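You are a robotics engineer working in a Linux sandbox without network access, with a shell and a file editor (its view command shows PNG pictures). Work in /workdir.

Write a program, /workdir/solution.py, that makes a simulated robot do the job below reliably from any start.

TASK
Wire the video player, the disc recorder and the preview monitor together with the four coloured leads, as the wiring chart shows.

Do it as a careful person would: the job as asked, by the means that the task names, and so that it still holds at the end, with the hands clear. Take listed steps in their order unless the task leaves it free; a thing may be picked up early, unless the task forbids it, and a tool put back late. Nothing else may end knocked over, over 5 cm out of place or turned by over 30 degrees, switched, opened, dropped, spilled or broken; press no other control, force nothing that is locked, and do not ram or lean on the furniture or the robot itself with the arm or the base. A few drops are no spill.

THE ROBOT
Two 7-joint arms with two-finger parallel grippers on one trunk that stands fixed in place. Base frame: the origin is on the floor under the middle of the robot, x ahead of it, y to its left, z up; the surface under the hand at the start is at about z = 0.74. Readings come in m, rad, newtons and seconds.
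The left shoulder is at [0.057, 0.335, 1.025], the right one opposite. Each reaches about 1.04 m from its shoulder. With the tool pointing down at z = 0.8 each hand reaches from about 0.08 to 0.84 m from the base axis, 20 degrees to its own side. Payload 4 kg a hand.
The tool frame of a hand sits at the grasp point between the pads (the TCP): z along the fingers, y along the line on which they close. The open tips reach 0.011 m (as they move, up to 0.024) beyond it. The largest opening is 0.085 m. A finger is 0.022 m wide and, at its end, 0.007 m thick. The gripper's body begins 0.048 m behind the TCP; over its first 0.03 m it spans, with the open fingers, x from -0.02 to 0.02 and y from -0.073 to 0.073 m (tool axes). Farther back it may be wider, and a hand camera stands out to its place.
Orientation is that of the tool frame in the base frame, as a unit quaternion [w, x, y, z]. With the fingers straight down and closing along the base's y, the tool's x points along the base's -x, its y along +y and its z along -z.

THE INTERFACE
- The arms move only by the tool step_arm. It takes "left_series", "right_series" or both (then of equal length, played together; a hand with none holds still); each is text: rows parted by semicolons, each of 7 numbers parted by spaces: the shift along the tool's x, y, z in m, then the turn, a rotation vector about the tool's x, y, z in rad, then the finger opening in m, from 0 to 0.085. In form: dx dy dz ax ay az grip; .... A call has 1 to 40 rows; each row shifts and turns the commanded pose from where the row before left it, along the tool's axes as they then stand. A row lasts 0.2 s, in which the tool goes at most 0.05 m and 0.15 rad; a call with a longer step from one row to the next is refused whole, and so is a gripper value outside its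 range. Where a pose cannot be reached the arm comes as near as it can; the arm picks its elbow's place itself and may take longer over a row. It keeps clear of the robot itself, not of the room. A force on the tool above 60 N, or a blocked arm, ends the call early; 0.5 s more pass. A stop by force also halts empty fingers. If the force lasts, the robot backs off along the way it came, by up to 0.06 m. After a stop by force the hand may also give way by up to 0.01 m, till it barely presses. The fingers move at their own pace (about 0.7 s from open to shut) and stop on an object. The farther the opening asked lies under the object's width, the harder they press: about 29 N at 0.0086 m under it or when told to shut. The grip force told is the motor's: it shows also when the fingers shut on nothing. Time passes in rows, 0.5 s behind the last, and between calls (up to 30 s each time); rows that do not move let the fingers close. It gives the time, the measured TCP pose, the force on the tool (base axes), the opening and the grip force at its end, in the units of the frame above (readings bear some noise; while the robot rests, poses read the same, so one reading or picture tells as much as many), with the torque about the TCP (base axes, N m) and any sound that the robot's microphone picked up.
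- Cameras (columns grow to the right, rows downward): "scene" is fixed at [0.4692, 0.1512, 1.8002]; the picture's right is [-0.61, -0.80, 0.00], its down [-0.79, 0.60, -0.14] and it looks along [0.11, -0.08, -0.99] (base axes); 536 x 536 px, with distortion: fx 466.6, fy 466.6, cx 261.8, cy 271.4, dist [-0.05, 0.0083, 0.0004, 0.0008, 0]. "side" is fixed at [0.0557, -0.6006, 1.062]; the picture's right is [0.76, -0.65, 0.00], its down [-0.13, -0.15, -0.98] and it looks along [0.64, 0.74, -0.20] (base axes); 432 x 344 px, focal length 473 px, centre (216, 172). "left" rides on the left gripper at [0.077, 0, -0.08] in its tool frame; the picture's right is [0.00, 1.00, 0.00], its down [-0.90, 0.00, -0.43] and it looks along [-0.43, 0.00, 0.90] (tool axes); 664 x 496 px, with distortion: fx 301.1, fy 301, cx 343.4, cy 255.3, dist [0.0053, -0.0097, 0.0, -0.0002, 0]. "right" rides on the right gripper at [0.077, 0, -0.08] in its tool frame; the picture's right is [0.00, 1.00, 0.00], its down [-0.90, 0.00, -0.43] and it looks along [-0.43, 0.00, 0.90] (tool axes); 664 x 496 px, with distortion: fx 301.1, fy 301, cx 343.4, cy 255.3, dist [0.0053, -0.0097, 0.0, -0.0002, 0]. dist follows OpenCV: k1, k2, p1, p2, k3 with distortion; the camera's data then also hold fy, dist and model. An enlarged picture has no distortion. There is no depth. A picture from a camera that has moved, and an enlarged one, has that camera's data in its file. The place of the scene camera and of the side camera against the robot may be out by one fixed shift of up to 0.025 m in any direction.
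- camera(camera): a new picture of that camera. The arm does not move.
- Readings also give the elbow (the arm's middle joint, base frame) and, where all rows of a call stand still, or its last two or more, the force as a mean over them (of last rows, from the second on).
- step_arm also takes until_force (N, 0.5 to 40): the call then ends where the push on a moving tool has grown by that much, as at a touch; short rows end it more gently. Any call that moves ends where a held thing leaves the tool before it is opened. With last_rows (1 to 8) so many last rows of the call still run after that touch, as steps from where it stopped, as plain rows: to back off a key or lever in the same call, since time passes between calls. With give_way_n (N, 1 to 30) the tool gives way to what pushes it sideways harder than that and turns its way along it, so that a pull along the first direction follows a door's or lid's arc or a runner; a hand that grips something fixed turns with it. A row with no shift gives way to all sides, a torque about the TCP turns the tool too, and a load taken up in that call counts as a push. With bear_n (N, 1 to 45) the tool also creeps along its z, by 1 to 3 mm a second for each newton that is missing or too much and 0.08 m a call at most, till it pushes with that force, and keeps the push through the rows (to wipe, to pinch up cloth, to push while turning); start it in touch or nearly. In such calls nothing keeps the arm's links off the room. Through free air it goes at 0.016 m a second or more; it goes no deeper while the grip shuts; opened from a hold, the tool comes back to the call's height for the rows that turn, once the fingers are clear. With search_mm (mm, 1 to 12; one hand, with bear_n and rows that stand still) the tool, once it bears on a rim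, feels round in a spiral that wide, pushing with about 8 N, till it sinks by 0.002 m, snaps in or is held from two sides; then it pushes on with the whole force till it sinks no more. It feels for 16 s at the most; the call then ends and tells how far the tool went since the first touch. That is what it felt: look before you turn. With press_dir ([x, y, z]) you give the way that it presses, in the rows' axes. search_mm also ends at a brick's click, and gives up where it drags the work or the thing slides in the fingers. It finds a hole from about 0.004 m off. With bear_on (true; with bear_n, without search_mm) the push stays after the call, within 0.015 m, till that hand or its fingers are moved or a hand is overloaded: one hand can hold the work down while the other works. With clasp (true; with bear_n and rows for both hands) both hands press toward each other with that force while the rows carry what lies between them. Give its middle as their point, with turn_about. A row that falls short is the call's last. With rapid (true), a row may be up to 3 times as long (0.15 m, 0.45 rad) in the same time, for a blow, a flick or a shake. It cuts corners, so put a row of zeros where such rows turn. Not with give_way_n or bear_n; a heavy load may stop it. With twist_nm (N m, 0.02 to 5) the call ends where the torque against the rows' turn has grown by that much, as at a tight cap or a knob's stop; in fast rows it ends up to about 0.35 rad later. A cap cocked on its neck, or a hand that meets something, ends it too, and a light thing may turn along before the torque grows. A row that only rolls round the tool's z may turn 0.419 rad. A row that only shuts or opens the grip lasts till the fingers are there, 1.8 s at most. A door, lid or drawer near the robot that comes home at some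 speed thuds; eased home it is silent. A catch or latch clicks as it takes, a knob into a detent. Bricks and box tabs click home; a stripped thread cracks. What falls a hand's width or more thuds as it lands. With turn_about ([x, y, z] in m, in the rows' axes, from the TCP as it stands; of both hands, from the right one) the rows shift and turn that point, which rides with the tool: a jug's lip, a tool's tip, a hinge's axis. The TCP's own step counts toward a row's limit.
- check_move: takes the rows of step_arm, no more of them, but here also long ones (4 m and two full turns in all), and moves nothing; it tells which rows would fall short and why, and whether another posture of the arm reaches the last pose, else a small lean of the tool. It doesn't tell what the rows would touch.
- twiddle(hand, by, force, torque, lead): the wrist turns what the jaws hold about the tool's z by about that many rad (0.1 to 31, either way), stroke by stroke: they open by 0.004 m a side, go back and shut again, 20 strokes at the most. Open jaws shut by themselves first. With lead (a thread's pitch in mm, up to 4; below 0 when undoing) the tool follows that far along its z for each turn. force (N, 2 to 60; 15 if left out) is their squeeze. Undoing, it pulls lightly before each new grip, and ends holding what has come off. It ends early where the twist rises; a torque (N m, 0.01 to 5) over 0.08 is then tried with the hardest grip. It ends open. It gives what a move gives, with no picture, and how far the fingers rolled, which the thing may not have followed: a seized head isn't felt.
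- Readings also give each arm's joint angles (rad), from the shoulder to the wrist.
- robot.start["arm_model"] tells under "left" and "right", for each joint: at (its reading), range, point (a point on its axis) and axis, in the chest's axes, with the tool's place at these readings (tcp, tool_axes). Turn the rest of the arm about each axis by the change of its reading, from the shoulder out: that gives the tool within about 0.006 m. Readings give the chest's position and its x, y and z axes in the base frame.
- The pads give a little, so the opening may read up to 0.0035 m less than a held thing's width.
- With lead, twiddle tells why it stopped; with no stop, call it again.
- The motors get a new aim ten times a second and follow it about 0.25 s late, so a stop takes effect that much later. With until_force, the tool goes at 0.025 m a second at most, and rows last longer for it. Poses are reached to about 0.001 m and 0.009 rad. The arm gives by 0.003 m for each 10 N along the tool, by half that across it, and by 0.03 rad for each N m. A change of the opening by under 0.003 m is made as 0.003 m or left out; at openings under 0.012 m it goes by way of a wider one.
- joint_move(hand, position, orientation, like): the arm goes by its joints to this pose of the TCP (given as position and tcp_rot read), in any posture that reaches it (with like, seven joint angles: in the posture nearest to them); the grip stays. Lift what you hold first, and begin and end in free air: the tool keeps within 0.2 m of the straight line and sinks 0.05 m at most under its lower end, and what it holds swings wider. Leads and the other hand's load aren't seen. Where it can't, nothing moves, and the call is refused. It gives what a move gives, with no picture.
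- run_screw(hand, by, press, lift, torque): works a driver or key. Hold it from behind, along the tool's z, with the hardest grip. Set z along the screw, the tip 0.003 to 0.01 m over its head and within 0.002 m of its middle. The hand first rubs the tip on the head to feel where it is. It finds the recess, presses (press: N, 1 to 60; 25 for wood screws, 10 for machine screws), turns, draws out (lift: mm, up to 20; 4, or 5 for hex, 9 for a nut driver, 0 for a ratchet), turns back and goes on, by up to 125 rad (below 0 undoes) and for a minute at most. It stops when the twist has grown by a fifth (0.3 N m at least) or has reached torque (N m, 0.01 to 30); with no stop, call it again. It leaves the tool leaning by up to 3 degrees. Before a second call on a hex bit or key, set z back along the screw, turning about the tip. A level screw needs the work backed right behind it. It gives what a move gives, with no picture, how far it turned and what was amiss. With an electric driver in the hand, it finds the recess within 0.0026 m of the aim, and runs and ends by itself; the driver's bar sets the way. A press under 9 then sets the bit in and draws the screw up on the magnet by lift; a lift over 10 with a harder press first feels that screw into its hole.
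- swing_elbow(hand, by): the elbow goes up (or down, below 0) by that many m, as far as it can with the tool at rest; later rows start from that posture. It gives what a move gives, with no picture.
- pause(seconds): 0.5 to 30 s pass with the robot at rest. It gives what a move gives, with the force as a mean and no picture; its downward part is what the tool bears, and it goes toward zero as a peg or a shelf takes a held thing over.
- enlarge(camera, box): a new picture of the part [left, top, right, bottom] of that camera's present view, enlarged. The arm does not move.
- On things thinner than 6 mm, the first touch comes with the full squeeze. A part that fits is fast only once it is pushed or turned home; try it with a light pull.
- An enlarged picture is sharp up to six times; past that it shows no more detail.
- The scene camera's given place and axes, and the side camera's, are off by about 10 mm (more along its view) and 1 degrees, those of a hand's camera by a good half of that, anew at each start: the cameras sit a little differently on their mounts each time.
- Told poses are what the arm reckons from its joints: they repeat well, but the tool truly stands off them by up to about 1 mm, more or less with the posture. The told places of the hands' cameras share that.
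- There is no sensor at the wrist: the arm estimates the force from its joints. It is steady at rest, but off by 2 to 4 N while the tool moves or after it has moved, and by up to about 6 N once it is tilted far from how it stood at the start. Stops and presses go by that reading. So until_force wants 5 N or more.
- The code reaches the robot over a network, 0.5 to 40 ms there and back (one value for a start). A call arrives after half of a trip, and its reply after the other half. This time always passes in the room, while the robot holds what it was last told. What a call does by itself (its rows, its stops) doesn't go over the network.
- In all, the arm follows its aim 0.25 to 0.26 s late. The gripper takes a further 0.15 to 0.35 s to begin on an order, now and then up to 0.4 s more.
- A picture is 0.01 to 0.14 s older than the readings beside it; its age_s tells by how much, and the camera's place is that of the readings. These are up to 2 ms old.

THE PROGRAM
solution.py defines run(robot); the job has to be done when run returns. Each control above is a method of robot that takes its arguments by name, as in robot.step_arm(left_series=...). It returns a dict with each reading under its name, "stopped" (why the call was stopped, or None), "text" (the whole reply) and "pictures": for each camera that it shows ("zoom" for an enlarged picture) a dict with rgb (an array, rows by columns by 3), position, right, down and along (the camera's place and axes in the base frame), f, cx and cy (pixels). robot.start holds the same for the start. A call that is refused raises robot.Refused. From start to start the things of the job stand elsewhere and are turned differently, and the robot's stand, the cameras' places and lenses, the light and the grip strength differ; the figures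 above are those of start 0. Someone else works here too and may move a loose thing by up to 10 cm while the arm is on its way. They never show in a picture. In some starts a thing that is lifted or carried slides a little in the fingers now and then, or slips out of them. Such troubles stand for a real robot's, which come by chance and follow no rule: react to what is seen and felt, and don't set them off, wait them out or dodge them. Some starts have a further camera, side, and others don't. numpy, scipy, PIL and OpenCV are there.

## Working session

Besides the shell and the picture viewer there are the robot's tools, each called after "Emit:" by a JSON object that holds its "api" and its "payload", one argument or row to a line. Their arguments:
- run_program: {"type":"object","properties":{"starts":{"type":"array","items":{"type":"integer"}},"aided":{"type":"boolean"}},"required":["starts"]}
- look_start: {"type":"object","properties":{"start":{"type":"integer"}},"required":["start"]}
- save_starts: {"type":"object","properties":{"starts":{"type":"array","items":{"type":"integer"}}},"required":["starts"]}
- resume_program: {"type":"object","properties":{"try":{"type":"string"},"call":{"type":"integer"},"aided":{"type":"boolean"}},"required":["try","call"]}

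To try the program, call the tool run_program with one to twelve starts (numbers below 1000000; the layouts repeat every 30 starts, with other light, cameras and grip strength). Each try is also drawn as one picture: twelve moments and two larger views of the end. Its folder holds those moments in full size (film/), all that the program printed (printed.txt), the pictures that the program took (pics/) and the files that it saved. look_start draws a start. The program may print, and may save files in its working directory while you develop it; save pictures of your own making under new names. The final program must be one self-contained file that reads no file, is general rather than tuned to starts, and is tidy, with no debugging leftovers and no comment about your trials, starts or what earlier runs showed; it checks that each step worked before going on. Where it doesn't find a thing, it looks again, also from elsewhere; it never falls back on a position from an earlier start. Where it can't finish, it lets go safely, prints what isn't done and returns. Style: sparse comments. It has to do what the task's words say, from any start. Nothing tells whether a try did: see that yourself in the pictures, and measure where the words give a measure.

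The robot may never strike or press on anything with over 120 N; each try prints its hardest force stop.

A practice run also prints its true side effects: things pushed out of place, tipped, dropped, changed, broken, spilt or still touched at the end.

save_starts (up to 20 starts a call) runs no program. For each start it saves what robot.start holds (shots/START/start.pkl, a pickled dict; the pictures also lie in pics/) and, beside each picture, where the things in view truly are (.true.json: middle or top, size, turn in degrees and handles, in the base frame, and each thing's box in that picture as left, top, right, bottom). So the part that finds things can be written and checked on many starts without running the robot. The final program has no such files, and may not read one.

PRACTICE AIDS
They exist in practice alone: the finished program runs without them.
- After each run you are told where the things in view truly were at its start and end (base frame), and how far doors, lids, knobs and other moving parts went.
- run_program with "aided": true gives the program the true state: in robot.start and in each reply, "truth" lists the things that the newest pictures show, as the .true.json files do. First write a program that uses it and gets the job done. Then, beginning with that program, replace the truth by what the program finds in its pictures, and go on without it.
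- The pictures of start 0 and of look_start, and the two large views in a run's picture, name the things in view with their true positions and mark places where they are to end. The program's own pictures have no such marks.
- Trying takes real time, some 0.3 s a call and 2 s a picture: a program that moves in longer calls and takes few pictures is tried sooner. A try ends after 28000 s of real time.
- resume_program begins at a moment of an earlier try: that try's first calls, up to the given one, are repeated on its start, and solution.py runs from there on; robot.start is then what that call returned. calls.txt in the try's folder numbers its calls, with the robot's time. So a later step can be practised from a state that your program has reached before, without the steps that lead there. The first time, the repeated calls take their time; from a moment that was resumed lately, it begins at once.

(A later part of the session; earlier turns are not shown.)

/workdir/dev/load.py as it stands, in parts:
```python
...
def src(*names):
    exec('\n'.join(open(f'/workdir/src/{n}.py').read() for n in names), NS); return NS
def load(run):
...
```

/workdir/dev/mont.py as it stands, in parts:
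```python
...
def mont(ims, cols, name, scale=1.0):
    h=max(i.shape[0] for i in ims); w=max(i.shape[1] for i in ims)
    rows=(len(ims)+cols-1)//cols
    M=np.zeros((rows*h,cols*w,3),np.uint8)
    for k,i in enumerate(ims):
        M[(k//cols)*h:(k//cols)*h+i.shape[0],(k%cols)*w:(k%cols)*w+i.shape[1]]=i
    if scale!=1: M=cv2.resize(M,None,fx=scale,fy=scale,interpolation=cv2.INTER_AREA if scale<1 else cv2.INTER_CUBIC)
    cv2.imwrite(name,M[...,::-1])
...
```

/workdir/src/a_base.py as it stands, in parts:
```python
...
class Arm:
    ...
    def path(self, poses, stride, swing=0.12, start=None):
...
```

```bash
cd /workdir && cat src/e_job.py; cat dev/shim.py; cat dev/build.sh dev/n.sh
```

```text
PARKING = (0.36, 0.45, 1.08)
HOME_GAP = 0.002
GRIP_WIDTHS = (0.0085, 0.0135)


class Job:
    def __init__(self, robot):
        self.arms = [Arm(robot, side) for side in ("left", "right")]
        self.bench = Bench(self.arms)
        self.last_place = np.array([0.5, 0.0, TABLE_Z])
        self.unsure = False

    # Getting about

    def travel(self, arm, pose):
        arm.go(*self.bench.route(arm, pose))

    def park(self, arm):
        pose = Pose(np.array(PARKING) * [1, arm.sign, 1], 0, 0.1)
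        if not arm.parked:
            stopped = arm.move(*self.bench.route(arm, pose))
            if (stopped or abs(arm.reading("joint angles")[6] - POSTURE[6]) > 1) and arm.pose.position[2] > 0.95:
                arm.take_posture(pose)
            arm.parked = np.linalg.norm(arm.pose.position - pose.position) < 0.05

    def use(self, arm):
        for other in self.arms:
            if other is not arm:
                self.park(other)
                if not other.parked:
                    raise Setback(f"the {other.side} hand cannot make room")

    def bring(self, *poses):
        """Takes the hand that suits best to one of the poses, each given as a function of the arm."""
        options = [(arm.strain(pose(arm)) + 0.3 * arm.parked + 0.2 * rank, arm, pose(arm))
                   for arm in self.bench.arms for rank, pose in enumerate(poses)]
        for cost, arm, pose in sorted(options, key=lambda option: option[0]):
            if cost < 2.5 and self.bench.clearance(pose) > 0.003:
                self.use(arm)
                if arm.reaches(self.bench.route(arm, pose)):
                    self.travel(arm, pose)
                    return arm
        return None

    # The units

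    def find_units(self):
        sightings = []
        for bearing, ahead, aside, height in ((0, 0.40, 0.22, 1.05), (0.7, 0.43, 0.08, 1.10), (-0.7, 0.43, 0.08, 1.10),
                                              (0, 0.46, 0.30, 1.08), (0.35, 0.40, 0.15, 1.08), (-0.35, 0.40, 0.15, 1.08)):
            for arm in self.arms:
                if bearing * arm.sign >= 0:
                    self.use(arm)
                    place = turn(UP * bearing) @ [ahead, arm.sign * aside, height]
                    arm.move(*self.bench.route(arm, Pose(place, bearing, 0.52)))
                    for left in (0, 140, 280, 420):
                        view = arm.picture([left, 130, left + 244, 312])
                        places = [(ring.kind, ring_place(ring), view.origin) for ring in find_rings(view)]
                        sightings += [place for place in places if place[1] is not None]
            units = arrange_units(sightings)
            if units:
                self.bench.units = units
                return
        raise Setback("the three units were not found")

    def calibrate(self, arm):
        """Finds how the camera sits on the hand, from several views of one panel."""
        decks = [self.bench.units[name] for name in ("recorder", "player")]
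        rounds = [(unit, [arm.facing(unit.sockets().mean(0), unit.yaw + yaw, tilt, 0.25)
                          for yaw, tilt in ((0, 0.3), (0.4, 0.45), (0, 0.75), (-0.4, 0.45))]) for unit in decks]
        for unit, poses in sorted(rounds, key=lambda pair: sum(map(arm.strain, pair[1]))):
            poses = [pose for pose in poses if arm.strain(pose) < 1.6]
            sights = []
            for pose in poses if len(poses) >= 3 else ():
                self.use(arm)
                if arm.reaches(self.bench.route(arm, pose)):
                    self.travel(arm, pose)
                    sights.append(rings_of(unit, arm.look_at(unit.sockets(), 0.025)))
            if sum(len(rings) >= 2 for rings in sights) >= 3:
                unit, error, miss = fit_unit(unit, sum(sights, []), arm.mount_error)
                if miss < 0.0005:
                    self.bench.units[unit.name], arm.mount_error = unit, error
                    return True
        return False

    def locate(self, arm, name, points):
        """Measures a unit anew from where the hand is; gives the sockets that were seen empty."""
        unit = self.bench.units[name]
        rings = rings_of(unit, arm.look_at(points, 0.022))
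        if rings:
            unit, _, miss = fit_unit(unit, rings)
            if miss < 0.0004:
                self.bench.units[name] = unit
                return [(name, *ring.kind) for ring in rings]
        return []

    def measure_units(self):
        for name in ("player", "recorder", "monitor"):
            unit = self.bench.units[name]
            arm = self.bring(*(lambda arm, tilt=tilt: arm.facing(unit.sockets().mean(0), unit.yaw, tilt, 0.27, 0.1)
                               for tilt in (0.5, 0.75)))
            if not arm or not self.locate(arm, name, unit.sockets()):
                raise Setback(f"the {name}'s sockets were not seen")

    # Choosing

    def survey(self, colours):
        """Looks over the table in front of the units until the loose plugs of these colours are found."""
        bench, plans, sightings = self.bench, [], []
        wanted = {colour: len(bench.open_sockets(colour)) for colour in colours}
        units = sorted(bench.units.values(), key=lambda unit: np.linalg.norm(unit.origin - self.last_place))
        for back, lefts in ((0.15, [137]), (0.24, [0, 274])):
            for unit in units:
                spot = unit.origin - back * heading(unit.yaw) + (TABLE_Z - SOCKET_Z) * UP
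                arm = self.bring(*(lambda arm, tilt=tilt: arm.facing(spot, unit.yaw, tilt, 0.42, 0.3) for tilt in (0, 0.3)))
                for left in lefts if arm else ():
                    plans.append(Plan(arm.picture([left, 14, left + 390, 305]), bench.hidden()))
                sightings = []
                for colour, count in wanted.items():
                    found = [(match - 0.2 * np.linalg.norm((plug.centre - plan.viewpoint)[:2]), plug, plan)
                             for plan in plans for match, plug in plan.plugs(colour)]
                    sightings += [Sighting(plug, plan) for _, plug, plan in distinct(found)[:count]]
                if len(sightings) == sum(wanted.values()):
                    return sightings, plans
        return sightings, plans

    def choose(self, sightings, plans, roundabout, limit=np.inf):
        bench = self.bench
        for move in bench.moves(sightings, plans, roundabout)[:16]:
            if move.cost > limit:
                break
            self.use(move.arm)
            hover = move.grasp.shifted(HOVER * UP)
            above = bench.look_pose(move.release, move.socket) if move.socket else move.release.shifted(0.04 * UP)
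            if move.arm.reaches([*bench.route(move.arm, hover), move.grasp, hover, above, move.release]):
                return move
        return None

    def next_move(self):
        bench = self.bench
        begun = [colour for colour in WIRING if len(bench.open_sockets(colour)) == 1]
        if begun:
            seen = self.survey(begun)
            move = self.choose(*seen, False, 1.2) or self.choose(*seen, True, 4.0)
            if move:
                return move
        seen = self.survey([colour for colour in WIRING if bench.open_sockets(colour)])
        return self.choose(*seen, False, 4.2) or self.choose(*seen, True)

    # Handling a plug

    def sight_plug(self, arm, plug):
        """Measures a plug on the table from close by."""
        view = arm.look_at(plug.centre, 0.05)
        guesses = [found for _, found in Plan(view, self.bench.hidden()).plugs(plug.colour)
                   if np.linalg.norm(found.centre - plug.centre) < 0.015]
        fits = [fit_plug(view, guess, [0.004, 0.004, 0.0007, 0.008, 0.15]) for guess in [*guesses, plug]]
        found, quality = max(fits, key=lambda fit: fit[1])
        if quality < 0.5 or abs(wrap(found.yaw - plug.yaw)) > 0.3:
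            raise Setback(f"the {plug.colour} plug is not where it was")
        found.centre[2] = TABLE_Z + PLUG_RADIUS + max(0, found.centre[2] - TABLE_Z - PLUG_RADIUS - 0.002)
        return found

    def sight_cord(self, arm, place):
        offsets = np.arange(-0.008, 0.0081, 0.0005)
        plan = Plan(arm.look_at(place.centre, 0.05), self.bench.hidden())
        cover = plan.covers(place.colour, place.centre + offsets[:, None] * place.axes[:, 1])
        if cover.sum() < 4:
            raise Setback(f"the {place.colour} cord is not where it was")
        return place.moved(np.array([0, np.average(offsets, weights=cover), 0, 0, 0]))

    def take(self, arm, plug, grasp, widths=GRIP_WIDTHS):
        """Comes down on the plug and grips it; gives it in the tool's frame."""
        arm.go(grasp.shifted(0.02 * UP), stride=0.025)
        if arm.move(grasp, stride=0.004, until_force=7):
            if arm.pose.position[2] > grasp.position[2] + 0.0035:
                raise Setback(f"something lies under the fingers at the {plug.colour} lead")
            arm.go(arm.pose.shifted(0.0005 * UP))
        width = arm.set_grip(0.0)
        if not widths[0] < width < widths[1]:
            arm.set_grip(OPENING)
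            raise Setback(f"the fingers shut on {1000 * width:.1f} mm instead of the {plug.colour} lead")
        held = plug.relative_to(*arm.measured())
        held = held.moved(np.array([0, 0, 0, 0, -np.arcsin(held.axes[1, 0]) * np.sign(held.axes[1, 1])]))
        held.centre[1] = 0
        return held

    def pick(self, move):
        arm = move.arm
        arm.grip = OPENING
        self.travel(arm, move.grasp.shifted(HOVER * UP))
        if move.by_cord:
            place = self.sight_cord(arm, move.plug)
            return self.take(arm, place, carrying(move.grasp, move.plug, place), (0.0012, 0.005))
        plug = self.sight_plug(arm, move.plug)
        return self.take(arm, plug, carrying(move.grasp, move.plug, plug))

    def recheck(self, arm, held):
        """Measures how the plug sits in the fingers now; gives it with the quality of the fit."""
        view = arm.look_at(held.carried(*arm.measured()).point(np.array([[-0.03], [0.03]])), 0.012)
        expected = held.carried(view.tool_position, view.tool_axes)
        between_pads = (-0.0125, 0.0105)
        fits = [fit_plug(view, expected, [0.0015, 0.002, 0.001, 0.008, 0.01], between_pads)]
        if fits[0][1] < 0.75:
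            for along, pitch in product((-0.004, 0, 0.004), (-0.15, 0, 0.15)):
                found, quality = fit_plug(view, expected, [0.003, 0.002, 0.002, 0.1, 0.01], between_pads,
                                          (along, 0, 0, pitch, 0))
                fits.append((found, quality - 0.1))
        found, quality = max(fits, key=lambda fit: fit[1])
        return found.relative_to(view.tool_position, view.tool_axes), quality

    def lined_up(self, held, socket, depth):
        """The pose that has the held plug in line with the socket and its tip so far in."""
        unit, axis = self.bench.units[socket[0]], held.axes[:, 0]
        target = unit.socket(socket[1:]) + depth * heading(unit.yaw)
        return Pose.placing(held.point(TIP), target, unit.yaw - np.arcsin(axis[1]), np.arctan2(axis[2], -axis[0]))

    def tip_offset(self, arm, held, socket):
        """Where the held plug's tip is from the socket: inwards, to the left and up."""
        unit = self.bench.units[socket[0]]
        return (held.carried(*arm.measured()).point(TIP) - unit.socket(socket[1:])) @ turn(UP * unit.yaw)

    def check_hold(self, arm, held, above):
        """Measures the plug in the hand, some way back from the pose and against the table if need be."""
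        fits = []
        for back, tilt in ((0.08, 0.0), (0.12, 0.2), (0.05, above.tilt)):
            self.travel(arm, Pose(above.position - back * heading(above.yaw), above.yaw, tilt))
            if arm.reading("grip_width") < GRIP_WIDTHS[0]:
                raise Setback(f"the {held.colour} plug has slipped out of the fingers")
            fits.append(self.recheck(arm, held))
            if fits[-1][1] > 0.75:
                break
        found, quality = max(fits, key=lambda fit: fit[1])
        if quality < 0.45 or np.linalg.norm(found.point(TIP) - held.point(TIP)) > 0.007:
            raise Setback(f"the {held.colour} plug has slid in the fingers")
        return found

    def aim_at(self, arm, held, socket):
        """Brings the plug above its socket and measures both; gives the plug as it is held."""
        bench = self.bench
        unit, seat_pose = bench.units[socket[0]], self.lined_up(held, socket, TIP - SEAT)
        held = self.check_hold(arm, held, bench.look_pose(seat_pose, socket))
        near = unit.sockets()[np.linalg.norm(unit.sockets() - unit.socket(socket[1:]), axis=1) < 0.085]
        for side in (1, -1):
            arm.go(bench.look_pose(seat_pose, socket, side), stride=0.02)
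            if socket in self.locate(arm, unit.name, near):
                later, quality = self.recheck(arm, held)
                return later if quality > 0.75 else held
        self.unsure = True
        raise Setback(f"the {unit.name}'s socket is not where it was")

    def enter(self, arm, held, socket):
        """Feels the pin into the hole."""
        frame, trim = turn(UP * self.bench.units[socket[0]].yaw), np.zeros(3)
        arm.go(self.lined_up(held, socket, -0.026).shifted(0.05 * UP), stride=0.02)
        for depth, stride, gain in ((-0.024, 0.02, 0.8), (-0.015, 0.005, 0.8), (-0.007, 0.005, 0.5)):
            arm.go(self.lined_up(held, socket, depth).shifted(trim), stride=stride)
            trim -= gain * frame[:, 1:] @ self.tip_offset(arm, held, socket)[1:]
        for left, up in ((0, 0), (0, 0.002), (0, -0.002), (0.002, 0), (-0.002, 0)):
            shift = trim + frame @ [0, left, up]
            if left or up:
                arm.go(arm.pose.shifted(-0.005 * frame[:, 0]), self.lined_up(held, socket, -0.006).shifted(shift), stride=0.005)
            rest = arm.reading("ft_force")
            for force in (10, 5):
                arm.move(self.lined_up(held, socket, 0.009).shifted(shift), stride=0.002, slack=0.02, until_force=force)
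                depth = self.tip_offset(arm, held, socket)[0]
                if depth > 0.0035:
                    return rest
                if depth < 0.0015:
                    break
        raise Setback(f"the {held.colour} plug does not find its socket")

    def push_home(self, arm, held, socket, rest):
        """Pushes in small steps that give way sideways, rocking the plug if it binds, until it snaps."""
        frame = turn(UP * self.bench.units[socket[0]].yaw)
        arm.heard = ""
        for _ in range(14):
            force = (arm.reading("ft_force") - rest) @ frame
            if "snap" in arm.heard and force[0] < -8 or force[0] < -21:
                break
            if self.tip_offset(arm, held, socket)[0] > TIP - SEAT + 0.005:
                break
            pose = arm.pose.shifted(frame @ [0.002, *0.0004 * force[1:].clip(-4, 4)])
            pin = held.point(TIP - 0.007)
            rocking = [Pose.placing(pin, pose.position + pose.axes @ pin, pose.yaw + yaw, pose.tilt + tilt)
                       for yaw, tilt in ((0, 0.04), (0.025, 0), (0, -0.04), (-0.025, 0), (0, 0)) if force[0] < -14]
            if arm.move(pose, *rocking, slack=0.03):
                break
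        arm.move(Pose(arm.measured()[0], arm.pose.yaw, arm.pose.tilt), stride=0.005, slack=0.03)
        arm.set_grip(OPENING)
        arm.go(arm.pose.shifted(frame @ [-0.006, 0, 0.02]), arm.pose.shifted(frame @ [-0.02, 0, HOVER]), stride=0.02)

    def sight_seat(self, arm, socket, colour):
        """The plug in the socket and how far it is from home, or None if no plug is seen there."""
        seat = self.bench.seat(socket, colour)
        view = arm.look_at(seat.centre, 0.035)
        fits = []
        for aside, out in product((0, 0.003, -0.003), (0, 0.005, 0.009)):
            guess = seat.moved(np.array([-out, aside, 0, 0, 0]))
            fits.append(fit_plug(view, guess, [0.003, 0.003, 0.001, 0.008, 0.03], (0.008, 1)))
            if fits[-1][1] > 0.85:
                break
        plug, quality = max(fits, key=lambda fit: fit[1])
        return (plug, seat_gap(view, plug)) if quality > 0.5 else None

    def secure(self, arm, socket, colour):
        """Looks at the socket and pushes its plug home if it stands out; notes whether there is one."""
        bench = self.bench
        for attempt in range(4):
            bench.seated.pop(socket, None)
            seen = self.sight_seat(arm, socket, colour)
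            if not seen:
                return False
            plug, gap = seen
            bench.seated[socket] = colour
            if gap < HOME_GAP or attempt == 3:
                return gap < HOME_GAP
            grasp = grasp_of(plug, arm.pose.tilt)
            arm.grip = OPENING
            arm.go(grasp.shifted(0.04 * UP))
            held = self.take(arm, plug, grasp)
            self.push_home(arm, held, socket, arm.reading("ft_force"))

    def perform(self, move):
        arm = move.arm
        self.last_place = move.plug.centre
        self.bench.tried.append((move.plug.colour, move.plug.centre, move.kind))
        held = self.pick(move)
        if move.socket:
            held = self.aim_at(arm, held, move.socket)
            self.push_home(arm, held, move.socket, self.enter(arm, held, move.socket))
            self.secure(arm, move.socket, held.colour)
            return
        if move.by_cord:
            arm.move(arm.pose.shifted(0.01 * UP), move.release, stride=0.005, until_force=6)
        else:
            self.travel(arm, move.release.shifted(0.02 * UP))
            arm.move(move.release, stride=0.005, until_force=7)
        arm.set_grip(OPENING)
        arm.go(arm.pose.shifted(HOVER * UP))

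    def let_go(self):
        """Lays down whatever a hand still holds, clear of the panels, and lifts the hand."""
        for arm in self.arms:
            if arm.grip == 0:
                if arm.reading("grip_width") > 0.002 and arm.pose.position[2] > TABLE_Z + 0.04:
                    unit = min(self.bench.units.values(), key=lambda unit: unit.distance(arm.pose.position))
                    back = arm.pose.shifted(-max(0, 0.13 - unit.distance(arm.pose.position)) * heading(unit.yaw))
                    arm.move(back, stride=0.02)
                    arm.move(arm.pose.shifted((TABLE_Z + 0.032 - arm.pose.position[2]) * UP), stride=0.005, until_force=7)
                arm.set_grip(OPENING)
            if arm.pose.position[2] < TABLE_Z + 0.09:
                arm.move(arm.pose.shifted(HOVER * UP), stride=0.02)

    # The whole job

    def inspect(self):
        """Measures the units anew and goes over all sockets of the chart; gives those not rightly filled."""
        bench, faults = self.bench, []
        try:
            self.measure_units()
        except Setback:
            self.find_units()
            self.measure_units()
        sockets = [(socket, colour) for colour in WIRING for socket in WIRING[colour]]
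        for socket, colour in sorted(sockets, key=lambda item: -bench.seat(*item).centre[1]):
            unit = bench.units[socket[0]]
            hover = grasp_of(bench.seat(socket, colour), 0.45).shifted(HOVER * UP - 0.02 * heading(unit.yaw))
            arm = self.bring(lambda arm: hover)
            if not arm or not self.secure(arm, socket, colour):
                faults.append((socket, colour))
        self.unsure = False
        return faults

    def prepare(self):
        for arm in sorted(self.arms, key=lambda arm: -arm.sign * arm.pose.position[1]):
            self.park(arm)
        self.find_units()
        self.bench.arms = [arm for arm in self.arms[::-1] if self.calibrate(arm)]
        if not self.bench.arms:
            raise Setback("no hand camera could be calibrated")
        self.measure_units()

    def work(self):
        """Gives what is left undone."""
        ready, idle = False, 0
        for _ in range(45):
            try:
                if not ready:
                    self.prepare()
                    ready = True
                done = len(self.bench.seated) == 2 * len(WIRING)
                move = None if done or self.unsure else self.next_move()
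                if move:
                    self.perform(move)
                    continue
                idle += 1
                if not self.inspect() or idle > 5:
                    break
            except Setback as setback:
                print("Trying again:", setback)
                self.let_go()
        for arm in self.arms:
            self.park(arm)


def run(robot):
    Job(robot).work()


# ---- development shim
import pickle, time, sys, traceback, builtins
LOG = []; _F = open('notes.txt', 'w'); _T0 = time.time(); _S = dict(clock=0, calls=0, truth=[])
np.set_printoptions(suppress=True, linewidth=200, precision=4)
def note(*a):
    builtins.print(f"[{_S['calls']:3d} {_S['clock']:5.0f}s]", *a, file=_F, flush=True)
def print(*a):
    note('PRINT', *a); builtins.print(*a)
def mm(v): return np.round(np.asarray(v, float) * 1e3, 1)
def dg(v): return np.round(np.degrees(v), 1)
class _Robot:
    def __init__(s, r): s._r = r; s.start = r.start; s.Refused = r.Refused
    def __getattr__(s, n):
        f = getattr(s._r, n)
        def g(**k):
            _S['calls'] += 1
            try: r = f(**k)
            except s.Refused as e:
                note('REFUSED', n, e); raise
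            _S['clock'] = r.get('clock', _S['clock']); _S['reply'] = r
            if n == 'check_move' and 'fall short' in r['text']: note('  check', list(k)[0], r['text'][:230].replace('\n', ' '))
            if n != 'check_move' and (r.get('stopped') or 'heard' in r['text']):
                (r.get('stopped') or 'heard: snap' not in r['text']) and note('  ', n, 'stopped:', str(r.get('stopped'))[:90], [l for l in r['text'].splitlines() if l.startswith('heard')])
            for side in ('left', 'right'):
                if side + '_elbow' in r and r[side + '_elbow'][2] < 1.0: note('LOW ELBOW', side, r[side + '_elbow'])
            return r
        return g
def _logged(self, box):
    reply = self.robot.enlarge(camera=self.side, box=[int(v) for v in box])
    p = reply["pictures"]["zoom"]
    view = View(p, self)
    f = sys._getframe(1)
    if f.f_code.co_name == 'look_at': f = f.f_back
    LOG.append(dict(tag=f.f_code.co_name, side=self.side, mount=self.mount_error.copy(), truth=reply.get('truth'), call=_S['calls'],
                    told={k: np.array(p[k]) for k in ('position', 'right', 'down', 'along')},
                    cam=(self.camera_position, self.camera_axes), box=list(box), notes={},
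                    units={k: (u.origin, u.yaw) for k, u in _S['job'].bench.units.items()}, seated=dict(_S['job'].bench.seated)))
    _S['truth'] = reply.get('truth') or []
    return view
Arm.picture = _logged
def _true(plug):
    T = [t for t in _S['truth'] if t['name'].startswith(plug.colour) and 'plug' in t['name']]
    if not T: return ''
    t = min(T, key=lambda t: np.linalg.norm(plug.centre - t['centre']))
    return f"err {mm((plug.centre - t['centre']) @ plug.axes)} tilt {t['tilt']}"
def _wrap(owner, name, after=None, before=None):
    f = owner[name] if isinstance(owner, dict) else getattr(owner, name)
    def g(*a, **k):
        if before: before(*a, **k)
        r = f(*a, **k)
        if after: after(r, *a, **k)
        return r
    if isinstance(owner, dict): owner[name] = g
    else: setattr(owner, name, g)
def _held(h): return None if h is None else f"c {mm(h.centre)} tilt {dg(np.arctan2(h.axes[2,0], -h.axes[0,0]))} yaw {dg(h.axes[1,0])}"
def _fit(r, view, plug, spread, *a):
    LOG[-1]['notes'].setdefault('fits', []).append((plug.colour, plug.centre, plug.axes, r[0].centre, r[0].axes, r[1]))
def _bestfit():
    fits = LOG[-1]['notes'].get('fits')
    if not fits: return ''
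    b = max(fits, key=lambda f: f[5]); return f"q {b[5]:.2f}/{len(fits)} " + _true(Plug(b[0], b[3], b[4]))
_wrap(globals(), 'fit_plug', _fit)
_wrap(globals(), 'fit_unit', lambda r, u, rings, *a: note('  unit', u.name, len(rings), 'rings; moved', mm((r[0].origin - u.origin) @ turn(UP * u.yaw)), dg(r[0].yaw - u.yaw), 'z', mm(r[0].origin[2]), 'miss', mm(r[2]), *([dg(r[1][:3]), mm(r[1][3:])] if len(r[1]) else [])))
_wrap(Job, 'survey', lambda r, s, c: note('survey', len(r[1]), 'views:', ' '.join(f"{x.plug.colour[0]}({x.plug.centre[0]:.2f},{x.plug.centre[1]:.2f},{np.degrees(x.plug.yaw):.0f},c{clutter(x.plug,[x.plan]):.1f})" for x in r[0])))
_wrap(Job, 'perform', None, lambda s, m: note('MOVE', m.arm.side, m.plug.colour, m.plug.centre[:2].round(2), dg(m.plug.yaw), 'tilt', dg(m.grasp.tilt), '->', m.socket or ('drag' if m.by_cord else 'relay', m.release.position[:2].round(2), dg(m.release.yaw)), f'cost {m.cost:.2f}'))
_wrap(Job, 'pick', lambda r, s, m: note('  picked', _held(r), 'w', mm(m.arm.reading('grip_width')), 'F', m.arm.reading('grip_force'), m.arm.reading('ft_force').round(0), _bestfit()))
_wrap(Job, 'recheck', lambda r, s, a, h: note('  held  ', _held(r[0]), 'w', mm(a.reading('grip_width')), _bestfit()))
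_TIPS = []
_wrap(Job, 'tip_offset', lambda r, s, a, h, k: _TIPS.append((r, a.reading('ft_force') @ turn(UP * s.bench.units[k[0]].yaw), 'snap' in a.heard)))
def _entered(r, s, a, h, k):
    note('  enter', *[mm(t[0]) for t in _TIPS[2:]], 'F', (_TIPS[-1][1] - _TIPS[2][1]).round(1)); _TIPS.clear()
_wrap(Job, 'enter', _entered, lambda *a: _TIPS.clear())
def _pushed(r, s, a, h, k, rest):
    f0 = rest @ turn(UP * s.bench.units[k[0]].yaw)
    note('  push', ' '.join(f"{t[0][0]*1e3:.1f}/{f0[0]-t[1][0]:.0f}{'*'*t[2]}" for t in _TIPS), 'side', (_TIPS[-1][1] - f0)[1:].round(1) if _TIPS else '', 'SNAP' if 'snap' in a.heard else 'NO SNAP'); _TIPS.clear()
_wrap(Job, 'push_home', _pushed)
_wrap(Job, 'sight_seat', lambda r, s, a, k, c: note('  gap', *k, None if r is None else mm(r[1]), _bestfit()))
_init = Job.__init__
def _init2(s, robot): _S['job'] = s; _init(s, robot)
Job.__init__ = _init2
_run = run
def run(robot):
    try: _run(_Robot(robot))
    except Exception: note(traceback.format_exc()); raise
    finally:
        note('END seated', len(_S['job'].bench.seated), f'real {time.time() - _T0:.0f}s')
        pickle.dump(dict(views=LOG), open('log.pkl', 'wb'))
#!/bin/sh
cd /workdir
if [ "$1" = final ]; then cat src/[a-e]_*.py > solution.py; else cat src/[a-e]_*.py dev/shim.py $1 > solution.py; fi
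python -m py_compile solution.py && wc -l solution.py
#!/bin/sh
# n.sh run from to : compact notes
awk -v a=${2:-0} -v b=${3:-99999} '{c=substr($0,2,4)+0; if(c>=a&&c<=b)print}' /workdir/runs/$1/notes.txt | sed -e 's/ err \[.*//' -e 's/the force on the tool changed by as much.*/force/' -e 's/np.float64//' -e 's/array//' -e 's/  */ /g' | cut -c1-${4:-190}
```

```bash
cd /workdir && cat dev/t_mask.py dev/load.py dev/show.py dev/t_lay.py; ls runs; ls runs/015* | head -40; nproc
```

```text
# t_mask.py scale run:call[:x,y] ...
import sys; sys.path.insert(0,'/workdir/dev')
from load import *; from mont import mont
N=src('a_base','b_units','c_plugs','d_plan'); globals().update({k:v for k,v in N.items() if not k.startswith('__')})
COL={'yellow':(255,220,0),'white':(255,255,255),'red':(255,0,0),'blue':(0,90,255)}
def bench_of(v):
    b=Bench([]); b.units={k:Unit(k,*u) for k,u in v.log['units'].items()}; b.seated=v.log['seated']; return b
def draw(plan,v):
    rows,cols=plan.seen.shape
    px=v.project(plan.place(np.dstack(np.meshgrid(range(cols),range(rows))))).astype(np.float32)
    raw=cv2.remap(v.rgb,px,None,cv2.INTER_LINEAR)
    im=np.zeros_like(raw); im[plan.seen]=60
    for c,m in plan.masks.items(): im[m>0]=COL[c]
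    return raw,im
if __name__=='__main__':
    ims=[]
    for a in sys.argv[2:]:
        run,call,*pt=a.split(':'); L,V=load('runs/'+run); v=[v for v in V if v.log['call']==int(call)][0]
        plan=Plan(v,bench_of(v).hidden()); raw,im=draw(plan,v)
        for c in COL:
            for m,p in plan.plugs(c):
                q=((p.point(np.array([[0],[0.027]]))-plan.corner)[:,:2]*1000).astype(int); cv2.arrowedLine(im,tuple(map(int,q[0])),tuple(map(int,q[1])),(0,255,0),1); print(a,c,round(m,2),p.centre.round(3))
        if pt:
            x,y=((np.array([*map(float,pt[0].split(','))])-plan.corner[:2])*1000).astype(int); P=lambda i:np.pad(i,((200,200),(200,200),(0,0)))[y+110:y+290,x+60:x+260]
            raw,im=P(raw),P(im)
        ims+=[np.ascontiguousarray(np.vstack([raw,im]))]
    mont(ims,4,'dev/v.png',float(sys.argv[1]))
import sys, json, pickle, glob, types, numpy as np, cv2
NS={}
def src(*names):
    exec('\n'.join(open(f'/workdir/src/{n}.py').read() for n in names), NS); return NS
def load(run):
    L=pickle.load(open(f'{run}/log.pkl','rb'))
    files=sorted(glob.glob(f'{run}/pics/*_zoom.png'),key=lambda f:int(f.split('/')[-1].split('_')[0]))
    views=[]
    for f,v in zip(files,L['views']):
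        p=json.load(open(f[:-4]+'.json')); p['rgb']=cv2.imread(f)[...,::-1].copy()
        if 'told' in v: p.update(v['told'])
        arm=types.SimpleNamespace(camera_position=v['cam'][0],camera_axes=v['cam'][1],mount_error=v['mount'])
        w=NS['View'](p,arm); w.log=v; w.file=f; views.append(w)
    return L,views
# usage: show.py run cols scale sel [crop]   sel: tag or call numbers
import sys; sys.path.insert(0,'/workdir/dev')
from load import *; from mont import mont
N=src('a_base','b_units','c_plugs'); globals().update({k:v for k,v in N.items() if not k.startswith('__')})
ims=[]
for run in sys.argv[1].split(','):
  L,V=load('runs/'+run); sel=sys.argv[4].split(',')
  for v in V:
    if v.log['tag'] in sel or str(v.log['call']) in sel:
        im=v.rgb.copy(); fits=v.log['notes'].get('fits'); txt=f"{v.log['call']} {v.log['tag']}"
        if fits and 'raw' not in sel:
            b=max(fits,key=lambda f:f[5]); f=Plug(b[0],b[3],b[4]); loc=outline(v,f)[0]; txt+=f' {b[5]:.2f}'
            for x in v.project(f.centre+loc@f.axes.T): cv2.circle(im,tuple(int(a) for a in np.round(x*16)),20,(0,255,0),-1,cv2.LINE_AA,4)
        if len(sys.argv)>5: im=np.ascontiguousarray(im[:,182:482])
        cv2.putText(im,txt,(5,25),0,0.8,(255,0,255),2); ims.append(im)
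mont(ims[:24],int(sys.argv[2]),'dev/v.png',float(sys.argv[3]))
import sys; sys.path.insert(0,'/workdir/dev')
from load import *; from mont import mont
N=src('a_base','b_units','c_plugs','d_plan'); globals().update({k:v for k,v in N.items() if not k.startswith('__')})
COL={'yellow':(255,220,0),'white':(255,255,255),'red':(255,60,60),'blue':(60,140,255)}
NAMES={'player':'video player','recorder':'disc recorder','monitor':'preview monitor'}
def layout(n):
    T={}
    for f in glob.glob(f'/workdir/shots/{n}/pics/*.true.json'):
        for t in json.load(open(f))['things']: T[(t['name'],tuple(t['centre']))]=t
    units={}
    for k,v in NAMES.items():
        for t in T.values():
            if t['name']==v:
                yaw=np.radians(t['yaw']+90); o=np.array(t['centre'])-heading(yaw)*SIZES[k][1]/2; o[2]=0.78; units[k]=Unit(k,o,yaw)
    plugs=[Plug(t['name'].split()[0],np.array(t['centre']),turn(UP*np.radians(t['yaw']+90))) for t in T.values() if 'plug' in t['name']]
    return units,plugs
if __name__=='__main__':
  ims=[]
  for n in range(30):
    units,plugs=layout(n); im=np.full((150,400,3),70,np.uint8)
    if 'recorder' in units:
        r=units['recorder']; P=lambda p:(((p-r.origin)@turn(UP*r.yaw))[...,1::-1]*-430+[220,22]).astype(np.int32)
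        for u in units.values(): cv2.fillConvexPoly(im,cv2.convexHull(P(u.corners())),(20,20,20))
        b=Bench([]); b.units=units
        def curve(a,c,k):
            t=np.linspace(0,1,30)[:,None]; A,B=a.point(-0.027),c.point(-0.027); return (1-t)**3*A+3*t*(1-t)**2*a.point(-0.027-k)+3*t*t*(1-t)*c.point(-0.027-k)+t**3*B
        for c in COL:
            if all(s[0] in units for s in WIRING[c]): cv2.polylines(im,[P(curve(*[b.seat(s,c) for s in WIRING[c]],0.15))],0,tuple(int(v*.55) for v in COL[c]),1,cv2.LINE_AA)
            ps=[p for p in plugs if p.colour==c]
            if len(ps)==2: cv2.polylines(im,[P(curve(*ps,0.21))],0,COL[c],1,cv2.LINE_AA)
            for p in ps: cv2.polylines(im,[P(p.point(np.array([[-0.015],[0.013]])))],0,COL[c],4,cv2.LINE_AA)
    cv2.putText(im,str(n),(3,145),0,0.6,(255,0,255),2); im[0]=im[:,0]=0; ims.append(im)
  mont(ims,4,'dev/v.png',1)
003_start0
004_start13
004_start20
005_start13
005_start20
006_start13
007_start13
008_start13
009_start15
009_start18
010_start0
010_start1
010_start2
010_start29
010_start3
010_start4
010_start5
010_start6
010_start7
010_start8
011_start15
012_start15
013_start15
014_start13
014_start15
015_start0
015_start1
015_start18
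015_start2
015_start3
015_start4
015_start5
015_start6
016_start6
017_start18
018_start6
runs/015_start0:
calls.txt
film
film.png
log.pkl
notes.txt
pics
printed.txt
solution.py

runs/015_start1:
calls.txt
film
film.png
log.pkl
notes.txt
pics
printed.txt
solution.py

runs/015_start18:
calls.txt
film
film.png
log.pkl
notes.txt
pics
printed.txt
solution.py

runs/015_start2:
calls.txt
film
film.png
log.pkl
notes.txt
pics
printed.txt
solution.py

2
```

View /workdir/start0/pics/000_scene.png

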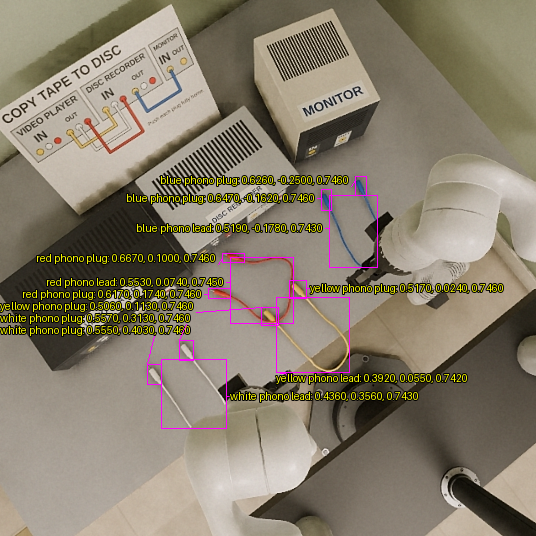

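```bash
cd /workdir && python dev/t_lay.py && echo ok
```

```text
ok
```

View /workdir/dev/v.png

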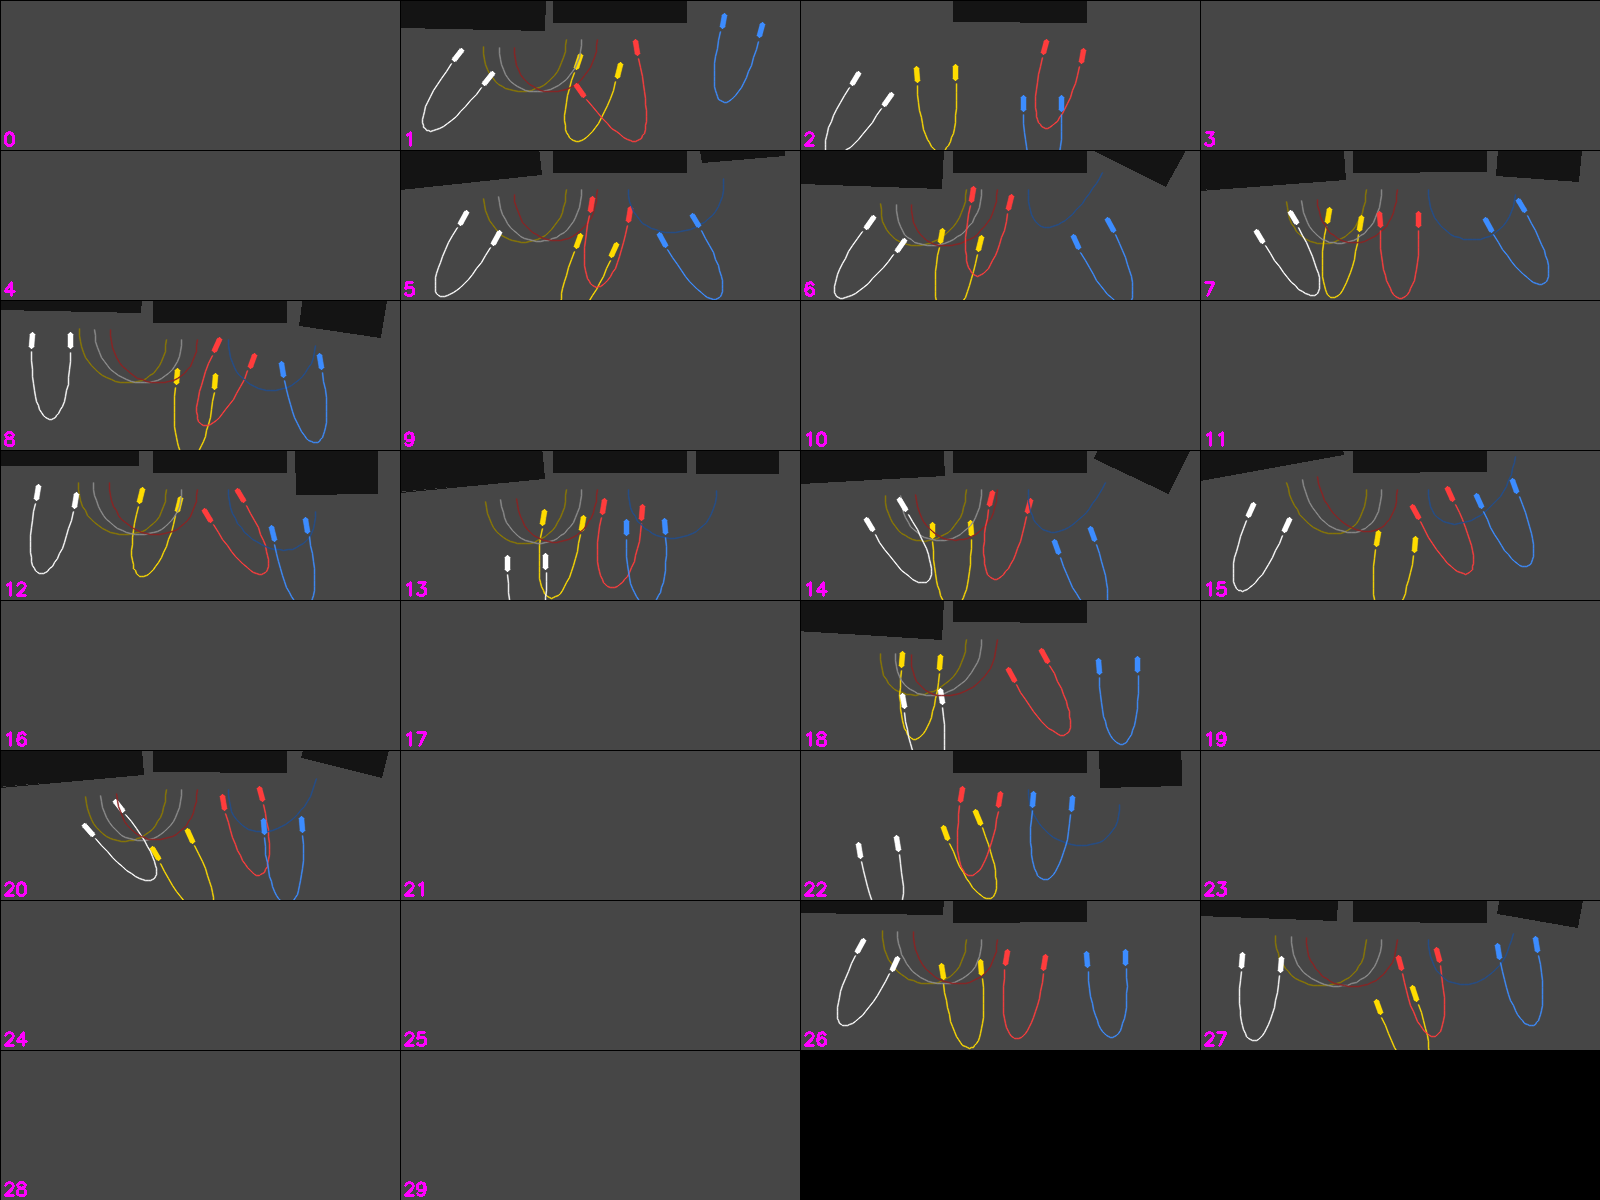

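```bash
cd /workdir && for r in runs/01[45]*; do echo "== $r"; grep -E "MOVE|PRINT|survey|END" $r/notes.txt | sed -e 's/np.float64//' -e 's/array//' -e 's/  */ /g' -e "s/[\'(),]/ /g" -e 's/  */ /g' | grep -B1 -A2 -E "drag|cost ([4-9]|1[0-9])\." | cut -c1-170 | head -24; done
```

```text
== runs/014_start13
== runs/014_start15
[316 361s] survey 2 views: y 0.47 0.07 5 c0.0 y 0.47 0.13 -10 c2.0 w 0.53 0.31 40 c0.0 
[317 361s] MOVE left white [0.53 0.31] 40.0 tilt 22.0 -> player out white cost 4.17
[324 369s] PRINT Trying again: the white plug has slid in the fingers
[331 380s] survey 1 views: w 0.53 0.31 40 c0.0 
[337 384s] survey 2 views: y 0.46 0.07 0 c0.0 y 0.47 0.13 -10 c2.0 w 0.53 0.31 40 c0.0 
[338 384s] MOVE left white [0.49 0.28] 42.0 tilt 2.9 -> drag [0.45 0.24] 41.2 cost 5.49
[349 400s] survey 1 views: w 0.49 0.28 45 c0.0 
[350 400s] MOVE left white [0.49 0.28] 45.0 tilt 22.0 -> player out white cost 1.24
[390 444s] survey 2 views: y 0.47 0.07 5 c0.0 y 0.47 0.13 -15 c2.0 
[391 444s] MOVE left yellow [0.47 0.07] 5.0 tilt 22.0 -> recorder in yellow cost 5.81
[419 470s] survey 1 views: y 0.48 0.12 -50 c2.0 
[422 471s] survey 1 views: y 0.48 0.12 -50 c2.0 
[423 471s] MOVE left yellow [0.48 0.12] -50.0 tilt 22.0 -> player out yellow cost 5.87
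[427 477s] PRINT Trying again: something lies under the fingers at the yellow lead
[431 481s] survey 1 views: y 0.48 0.12 -60 c2.0 
[434 482s] survey 1 views: y 0.48 0.12 -55 c2.0 
[436 487s] MOVE right yellow [0.42 0.18] -19.0 tilt 2.9 -> drag [0.36 0.11] 4.2 cost 6.79
[447 505s] survey 1 views: y 0.46 0.13 5 c0.3 
[449 508s] MOVE left yellow [0.46 0.13] 5.0 tilt 22.0 -> player out yellow cost 0.86
== runs/015_start0
[319 354s] survey 5 views: y 0.35 -0.37 0 c2.0 
[320 354s] MOVE left yellow [ 0.35 -0.37] 0.0 tilt 28.0 -> recorder in yellow cost 7.68
[322 358s] PRINT Trying again: the yellow plug is not where it was
[329 369s] survey 2 views: y 0.50 0.09 -75 c0.0 
== runs/015_start1
[257 278s] survey 2 views: w 0.63 0.25 -35 c0.0 w 0.59 0.18 -40 c1.4 
[258 278s] MOVE left white [0.63 0.25] -35.0 tilt 22.0 -> player out white cost 5.62
[310 333s] survey 9 views: 
[335 362s] survey 9 views: 
--
[576 620s] survey 7 views: w 0.32 0.12 -95 c2.0 
[578 624s] MOVE right white [0.32 0.12] -95.0 tilt 22.0 -> recorder in white cost 6.22
[580 629s] PRINT Trying again: the white plug is not where it was
[605 660s] survey 9 views: 
== runs/015_start18
[150 158s] survey 3 views: y 0.47 0.55 40 c0.0 y 0.41 0.62 40 c0.0 w 0.34 0.55 50 c2.0 w 0.41 0.49 50 c2.0 r 0.56 0.41 75 c0.0 r 0.65 0.39 75 c0.2 
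[151 158s] MOVE left yellow [0.47 0.55] 40.0 tilt 22.0 -> recorder in yellow cost 4.20
[180 187s] survey 1 views: y 0.41 0.62 55 c0.0 
[185 187s] MOVE left yellow [0.41 0.62] 55.0 tilt 22.0 -> relay [0.51 0.4 ] 41.8 cost 1.45
--
[271 266s] survey 2 views: y 0.46 0.47 80 c0.0 w 0.37 0.53 40 c0.0 w 0.41 0.49 50 c0.0 r 0.65 0.39 75 c0.2 r 0.56 0.41 75 c2.0 
[276 266s] MOVE left white [0.41 0.49] 50.0 tilt 5.0 -> relay [0.43 0.55] 90.8 cost 4.51
[289 284s] survey 1 views: y 0.46 0.47 80 c0.5 
[298 289s] survey 2 views: y 0.46 0.47 80 c2.0 w 0.37 0.54 75 c0.0 w 0.43 0.55 90 c0.0 r 0.65 0.39 75 c0.2 r 0.56 0.41 75 c2.0 
--
[371 360s] survey 2 views: y 0.46 0.47 80 c2.0 r 0.65 0.39 75 c0.2 r 0.56 0.41 75 c2.0 
[372 360s] MOVE left yellow [0.45 0.42] 84.0 tilt 2.9 -> drag [0.49 0.34] 105.8 cost 5.61
[383 377s] survey 1 views: y 0.47 0.44 90 c0.0 
[388 377s] MOVE left yellow [0.47 0.44] 90.0 tilt 5.0 -> relay [0.43 0.49] 87.7 cost 1.12
--
[509 492s] survey 1 views: y 0.44 0.50 35 c0.1 
[512 492s] MOVE left yellow [0.35 0.43] 109.0 tilt 2.9 -> drag [0.44 0.42] 90.3 cost 10.24
[525 510s] survey 1 views: y 0.50 0.53 55 c0.0 
[530 510s] MOVE left yellow [0.5 0.53] 55.0 tilt 5.0 -> relay [0.51 0.4 ] 41.8 cost 1.12
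--
[606 583s] survey 1 views: y 0.33 0.62 130 c0.0 
[612 583s] MOVE left yellow [0.33 0.62] 130.0 tilt 22.0 -> relay [0.33 0.61] 133.5 cost 5.19
[625 599s] survey 1 views: y 0.33 0.62 125 c0.0 
[631 601s] survey 1 views: y 0.33 0.62 125 c0.0 
== runs/015_start2
[250 265s] survey 3 views: b 0.58 -0.00 65 c2.0 b 0.54 -0.00 35 c2.0 
[252 269s] MOVE right blue [ 0.58 -0. ] 65.0 tilt 28.0 -> monitor in yellow cost 9.66
[256 276s] PRINT Trying again: something lies under the fingers at the blue lead
[264 285s] survey 2 views: b 0.58 -0.01 60 c2.0 b 0.54 0.00 35 c2.0 
[266 289s] MOVE right blue [ 0.48 -0.04] 33.0 tilt 2.9 -> drag [ 0.5 -0.13] 73.5 cost 10.05
[277 307s] survey 1 views: b 0.52 -0.06 70 c0.0 b 0.56 -0.02 80 c2.0 
[278 307s] MOVE right blue [ 0.52 -0.06] 70.0 tilt 28.0 -> monitor in yellow cost 4.29
[308 340s] survey 1 views: b 0.57 -0.02 85 c1.9 
[311 341s] survey 1 views: b 0.57 -0.02 80 c2.0 
[313 345s] MOVE left blue [ 0.57 -0.02] 80.0 tilt 22.0 -> recorder out yellow cost 7.10
[379 415s] END seated 8 real 254s
== runs/015_start3
[412 442s] survey 1 views: w 0.53 0.18 55 c2.0 
[413 442s] MOVE left white [0.53 0.18] 55.0 tilt 22.0 -> player out white cost 5.69
[440 471s] PRINT Trying again: the white plug does not find its socket
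[447 479s] survey 1 views: w 0.58 0.19 30 c2.0 
[450 481s] survey 1 views: w 0.58 0.19 30 c2.0 
[451 481s] MOVE left white [0.58 0.19] 30.0 tilt 22.0 -> player out white cost 5.65
[459 492s] PRINT Trying again: the left hand was stopped: fell short
[466 501s] survey 1 views: w 0.51 0.20 55 c0.1 
== runs/015_start4
== runs/015_start5
[197 204s] survey 3 views: y 0.51 0.08 -20 c2.0 y 0.54 0.06 5 c2.0 w 0.51 0.26 -30 c0.0 w 0.55 0.34 -30 c0.0 
[198 204s] MOVE left white [0.51 0.26] -30.0 tilt 22.0 -> recorder in white cost 4.29
[229 237s] survey 1 views: w 0.53 0.28 55 c0.0 
[230 237s] MOVE left white [0.53 0.28] 55.0 tilt 22.0 -> player out white cost 0.15
[264 269s] survey 2 views: y 0.51 0.08 -25 c2.0 y 0.54 0.06 10 c2.0 
[265 269s] MOVE left yellow [0.51 0.08] -25.0 tilt 22.0 -> player out yellow cost 9.39
[272 280s] PRINT Trying again: the left hand was stopped: stopped in row 9 left hand : the held thing left the tool; the commanded pose is now the measured one
[279 287s] survey 2 views: y 0.56 0.15 25 c0.0 y 0.51 0.25 40 c2.0 
--
[295 308s] survey 1 views: y 0.55 0.17 0 c0.0 y 0.49 0.08 -5 c2.0 
[296 308s] MOVE left yellow [0.55 0.17] 0.0 tilt 22.0 -> player out yellow cost 4.79
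[345 358s] survey 9 views: 
[370 383s] survey 9 views: 
== runs/015_start6
[237 252s] survey 3 views: y 0.49 -0.03 -10 c0.0 y 0.51 0.06 -10 c0.0 w 0.49 0.15 -35 c0.0 w 0.54 0.22 -35 c0.0 r 0.59 -0.10 -10 c0.0 r 0.61 -0.01 -10 c0.0 b 0.58 -0.32 -
[238 252s] MOVE left red [ 0.61 -0.01] -10.0 tilt 22.0 -> player out red cost 4.38
[265 283s] survey 1 views: r 0.58 -0.10 -30 c0.0 b 0.58 -0.33 -35 c0.0 
[267 287s] MOVE right red [ 0.58 -0.1 ] -30.0 tilt 22.0 -> recorder in red cost 0.11
--
[305 324s] survey 3 views: y 0.51 -0.01 -5 c0.2 y 0.51 0.06 -10 c0.0 w 0.49 0.15 -35 c0.0 w 0.54 0.22 -35 c0.0 b 0.58 -0.32 -35 c0.0 
[306 324s] MOVE left yellow [0.51 0.06] -10.0 tilt 22.0 -> player out yellow cost 4.07
[312 333s] PRINT Trying again: the left hand was stopped: fell short
[322 345s] survey 2 views: b 0.58 -0.32 -45 c0.0 
--
[459 492s] survey 2 views: y 0.52 0.16 15 c2.0 y 0.55 0.14 45 c0.0 w 0.58 0.24 50 c0.0 b 0.58 -0.32 -45 c0.0 
[461 496s] MOVE right blue [ 0.58 -0.32] -45.0 tilt 5.0 -> relay [ 0.57 -0.32] -27.6 cost 4.86
[482 519s] survey 3 views: w 0.58 0.24 55 c0.0 b 0.57 -0.32 -40 c0.0 
[495 533s] survey 3 views: y 0.52 0.16 15 c2.0 y 0.55 0.14 45 c0.0 w 0.58 0.24 55 c0.0 b 0.58 -0.32 -40 c0.0 
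[497 536s] MOVE right blue [ 0.54 -0.29] -44.0 tilt 2.9 -> drag [ 0.53 -0.24] -60.6 cost 5.43
[517 560s] survey 3 views: w 0.58 0.24 55 c0.0 b 0.56 -0.27 -55 c0.0 
[519 563s] MOVE right blue [ 0.56 -0.27] -55.0 tilt 28.0 -> monitor in yellow cost 0.19
--
[570 615s] survey 3 views: y 0.52 0.16 15 c2.0 y 0.55 0.13 50 c0.0 w 0.58 0.24 55 c0.0 
[571 615s] MOVE left yellow [0.52 0.16] 15.0 tilt 22.0 -> player out yellow cost 9.33
[577 626s] PRINT Trying again: the left hand was stopped: stopped in row 8 left hand : the held thing left the tool; the commanded pose is now the measured one
[581 629s] survey 1 views: w 0.58 0.22 45 c0.0 
[584 630s] survey 1 views: y 0.55 0.11 50 c0.0 y 0.38 0.06 165 c0.0 w 0.58 0.22 45 c0.0 
[585 630s] MOVE left yellow [0.38 0.06] 165.0 tilt 5.0 -> relay [0.53 0.45] 168.7 cost 4.82
```

```bash
cd /workdir && python - <<'E'
import sys; sys.path.insert(0,'dev')
from load import *; from mont import mont
N=src('a_base','b_units','c_plugs','d_plan')
ims=[]
for run,lo,hi in (('015_start0',308,319),('015_start1',565,576),('015_start18',596,606),('015_start5',325,345)):
    L,V=load('runs/'+run)
    S=[v for v in V if v.log['tag']=='survey' and lo<=v.log['call']<=hi][-4:]
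    for v in S:
        im=v.rgb.copy(); cv2.putText(im,f"{run[4:]} {v.log['call']}",(5,25),0,0.8,(255,0,255),2); ims.append(im)
mont(ims,4,'dev/v.png',0.55)
E
```

```text
(no output)
```

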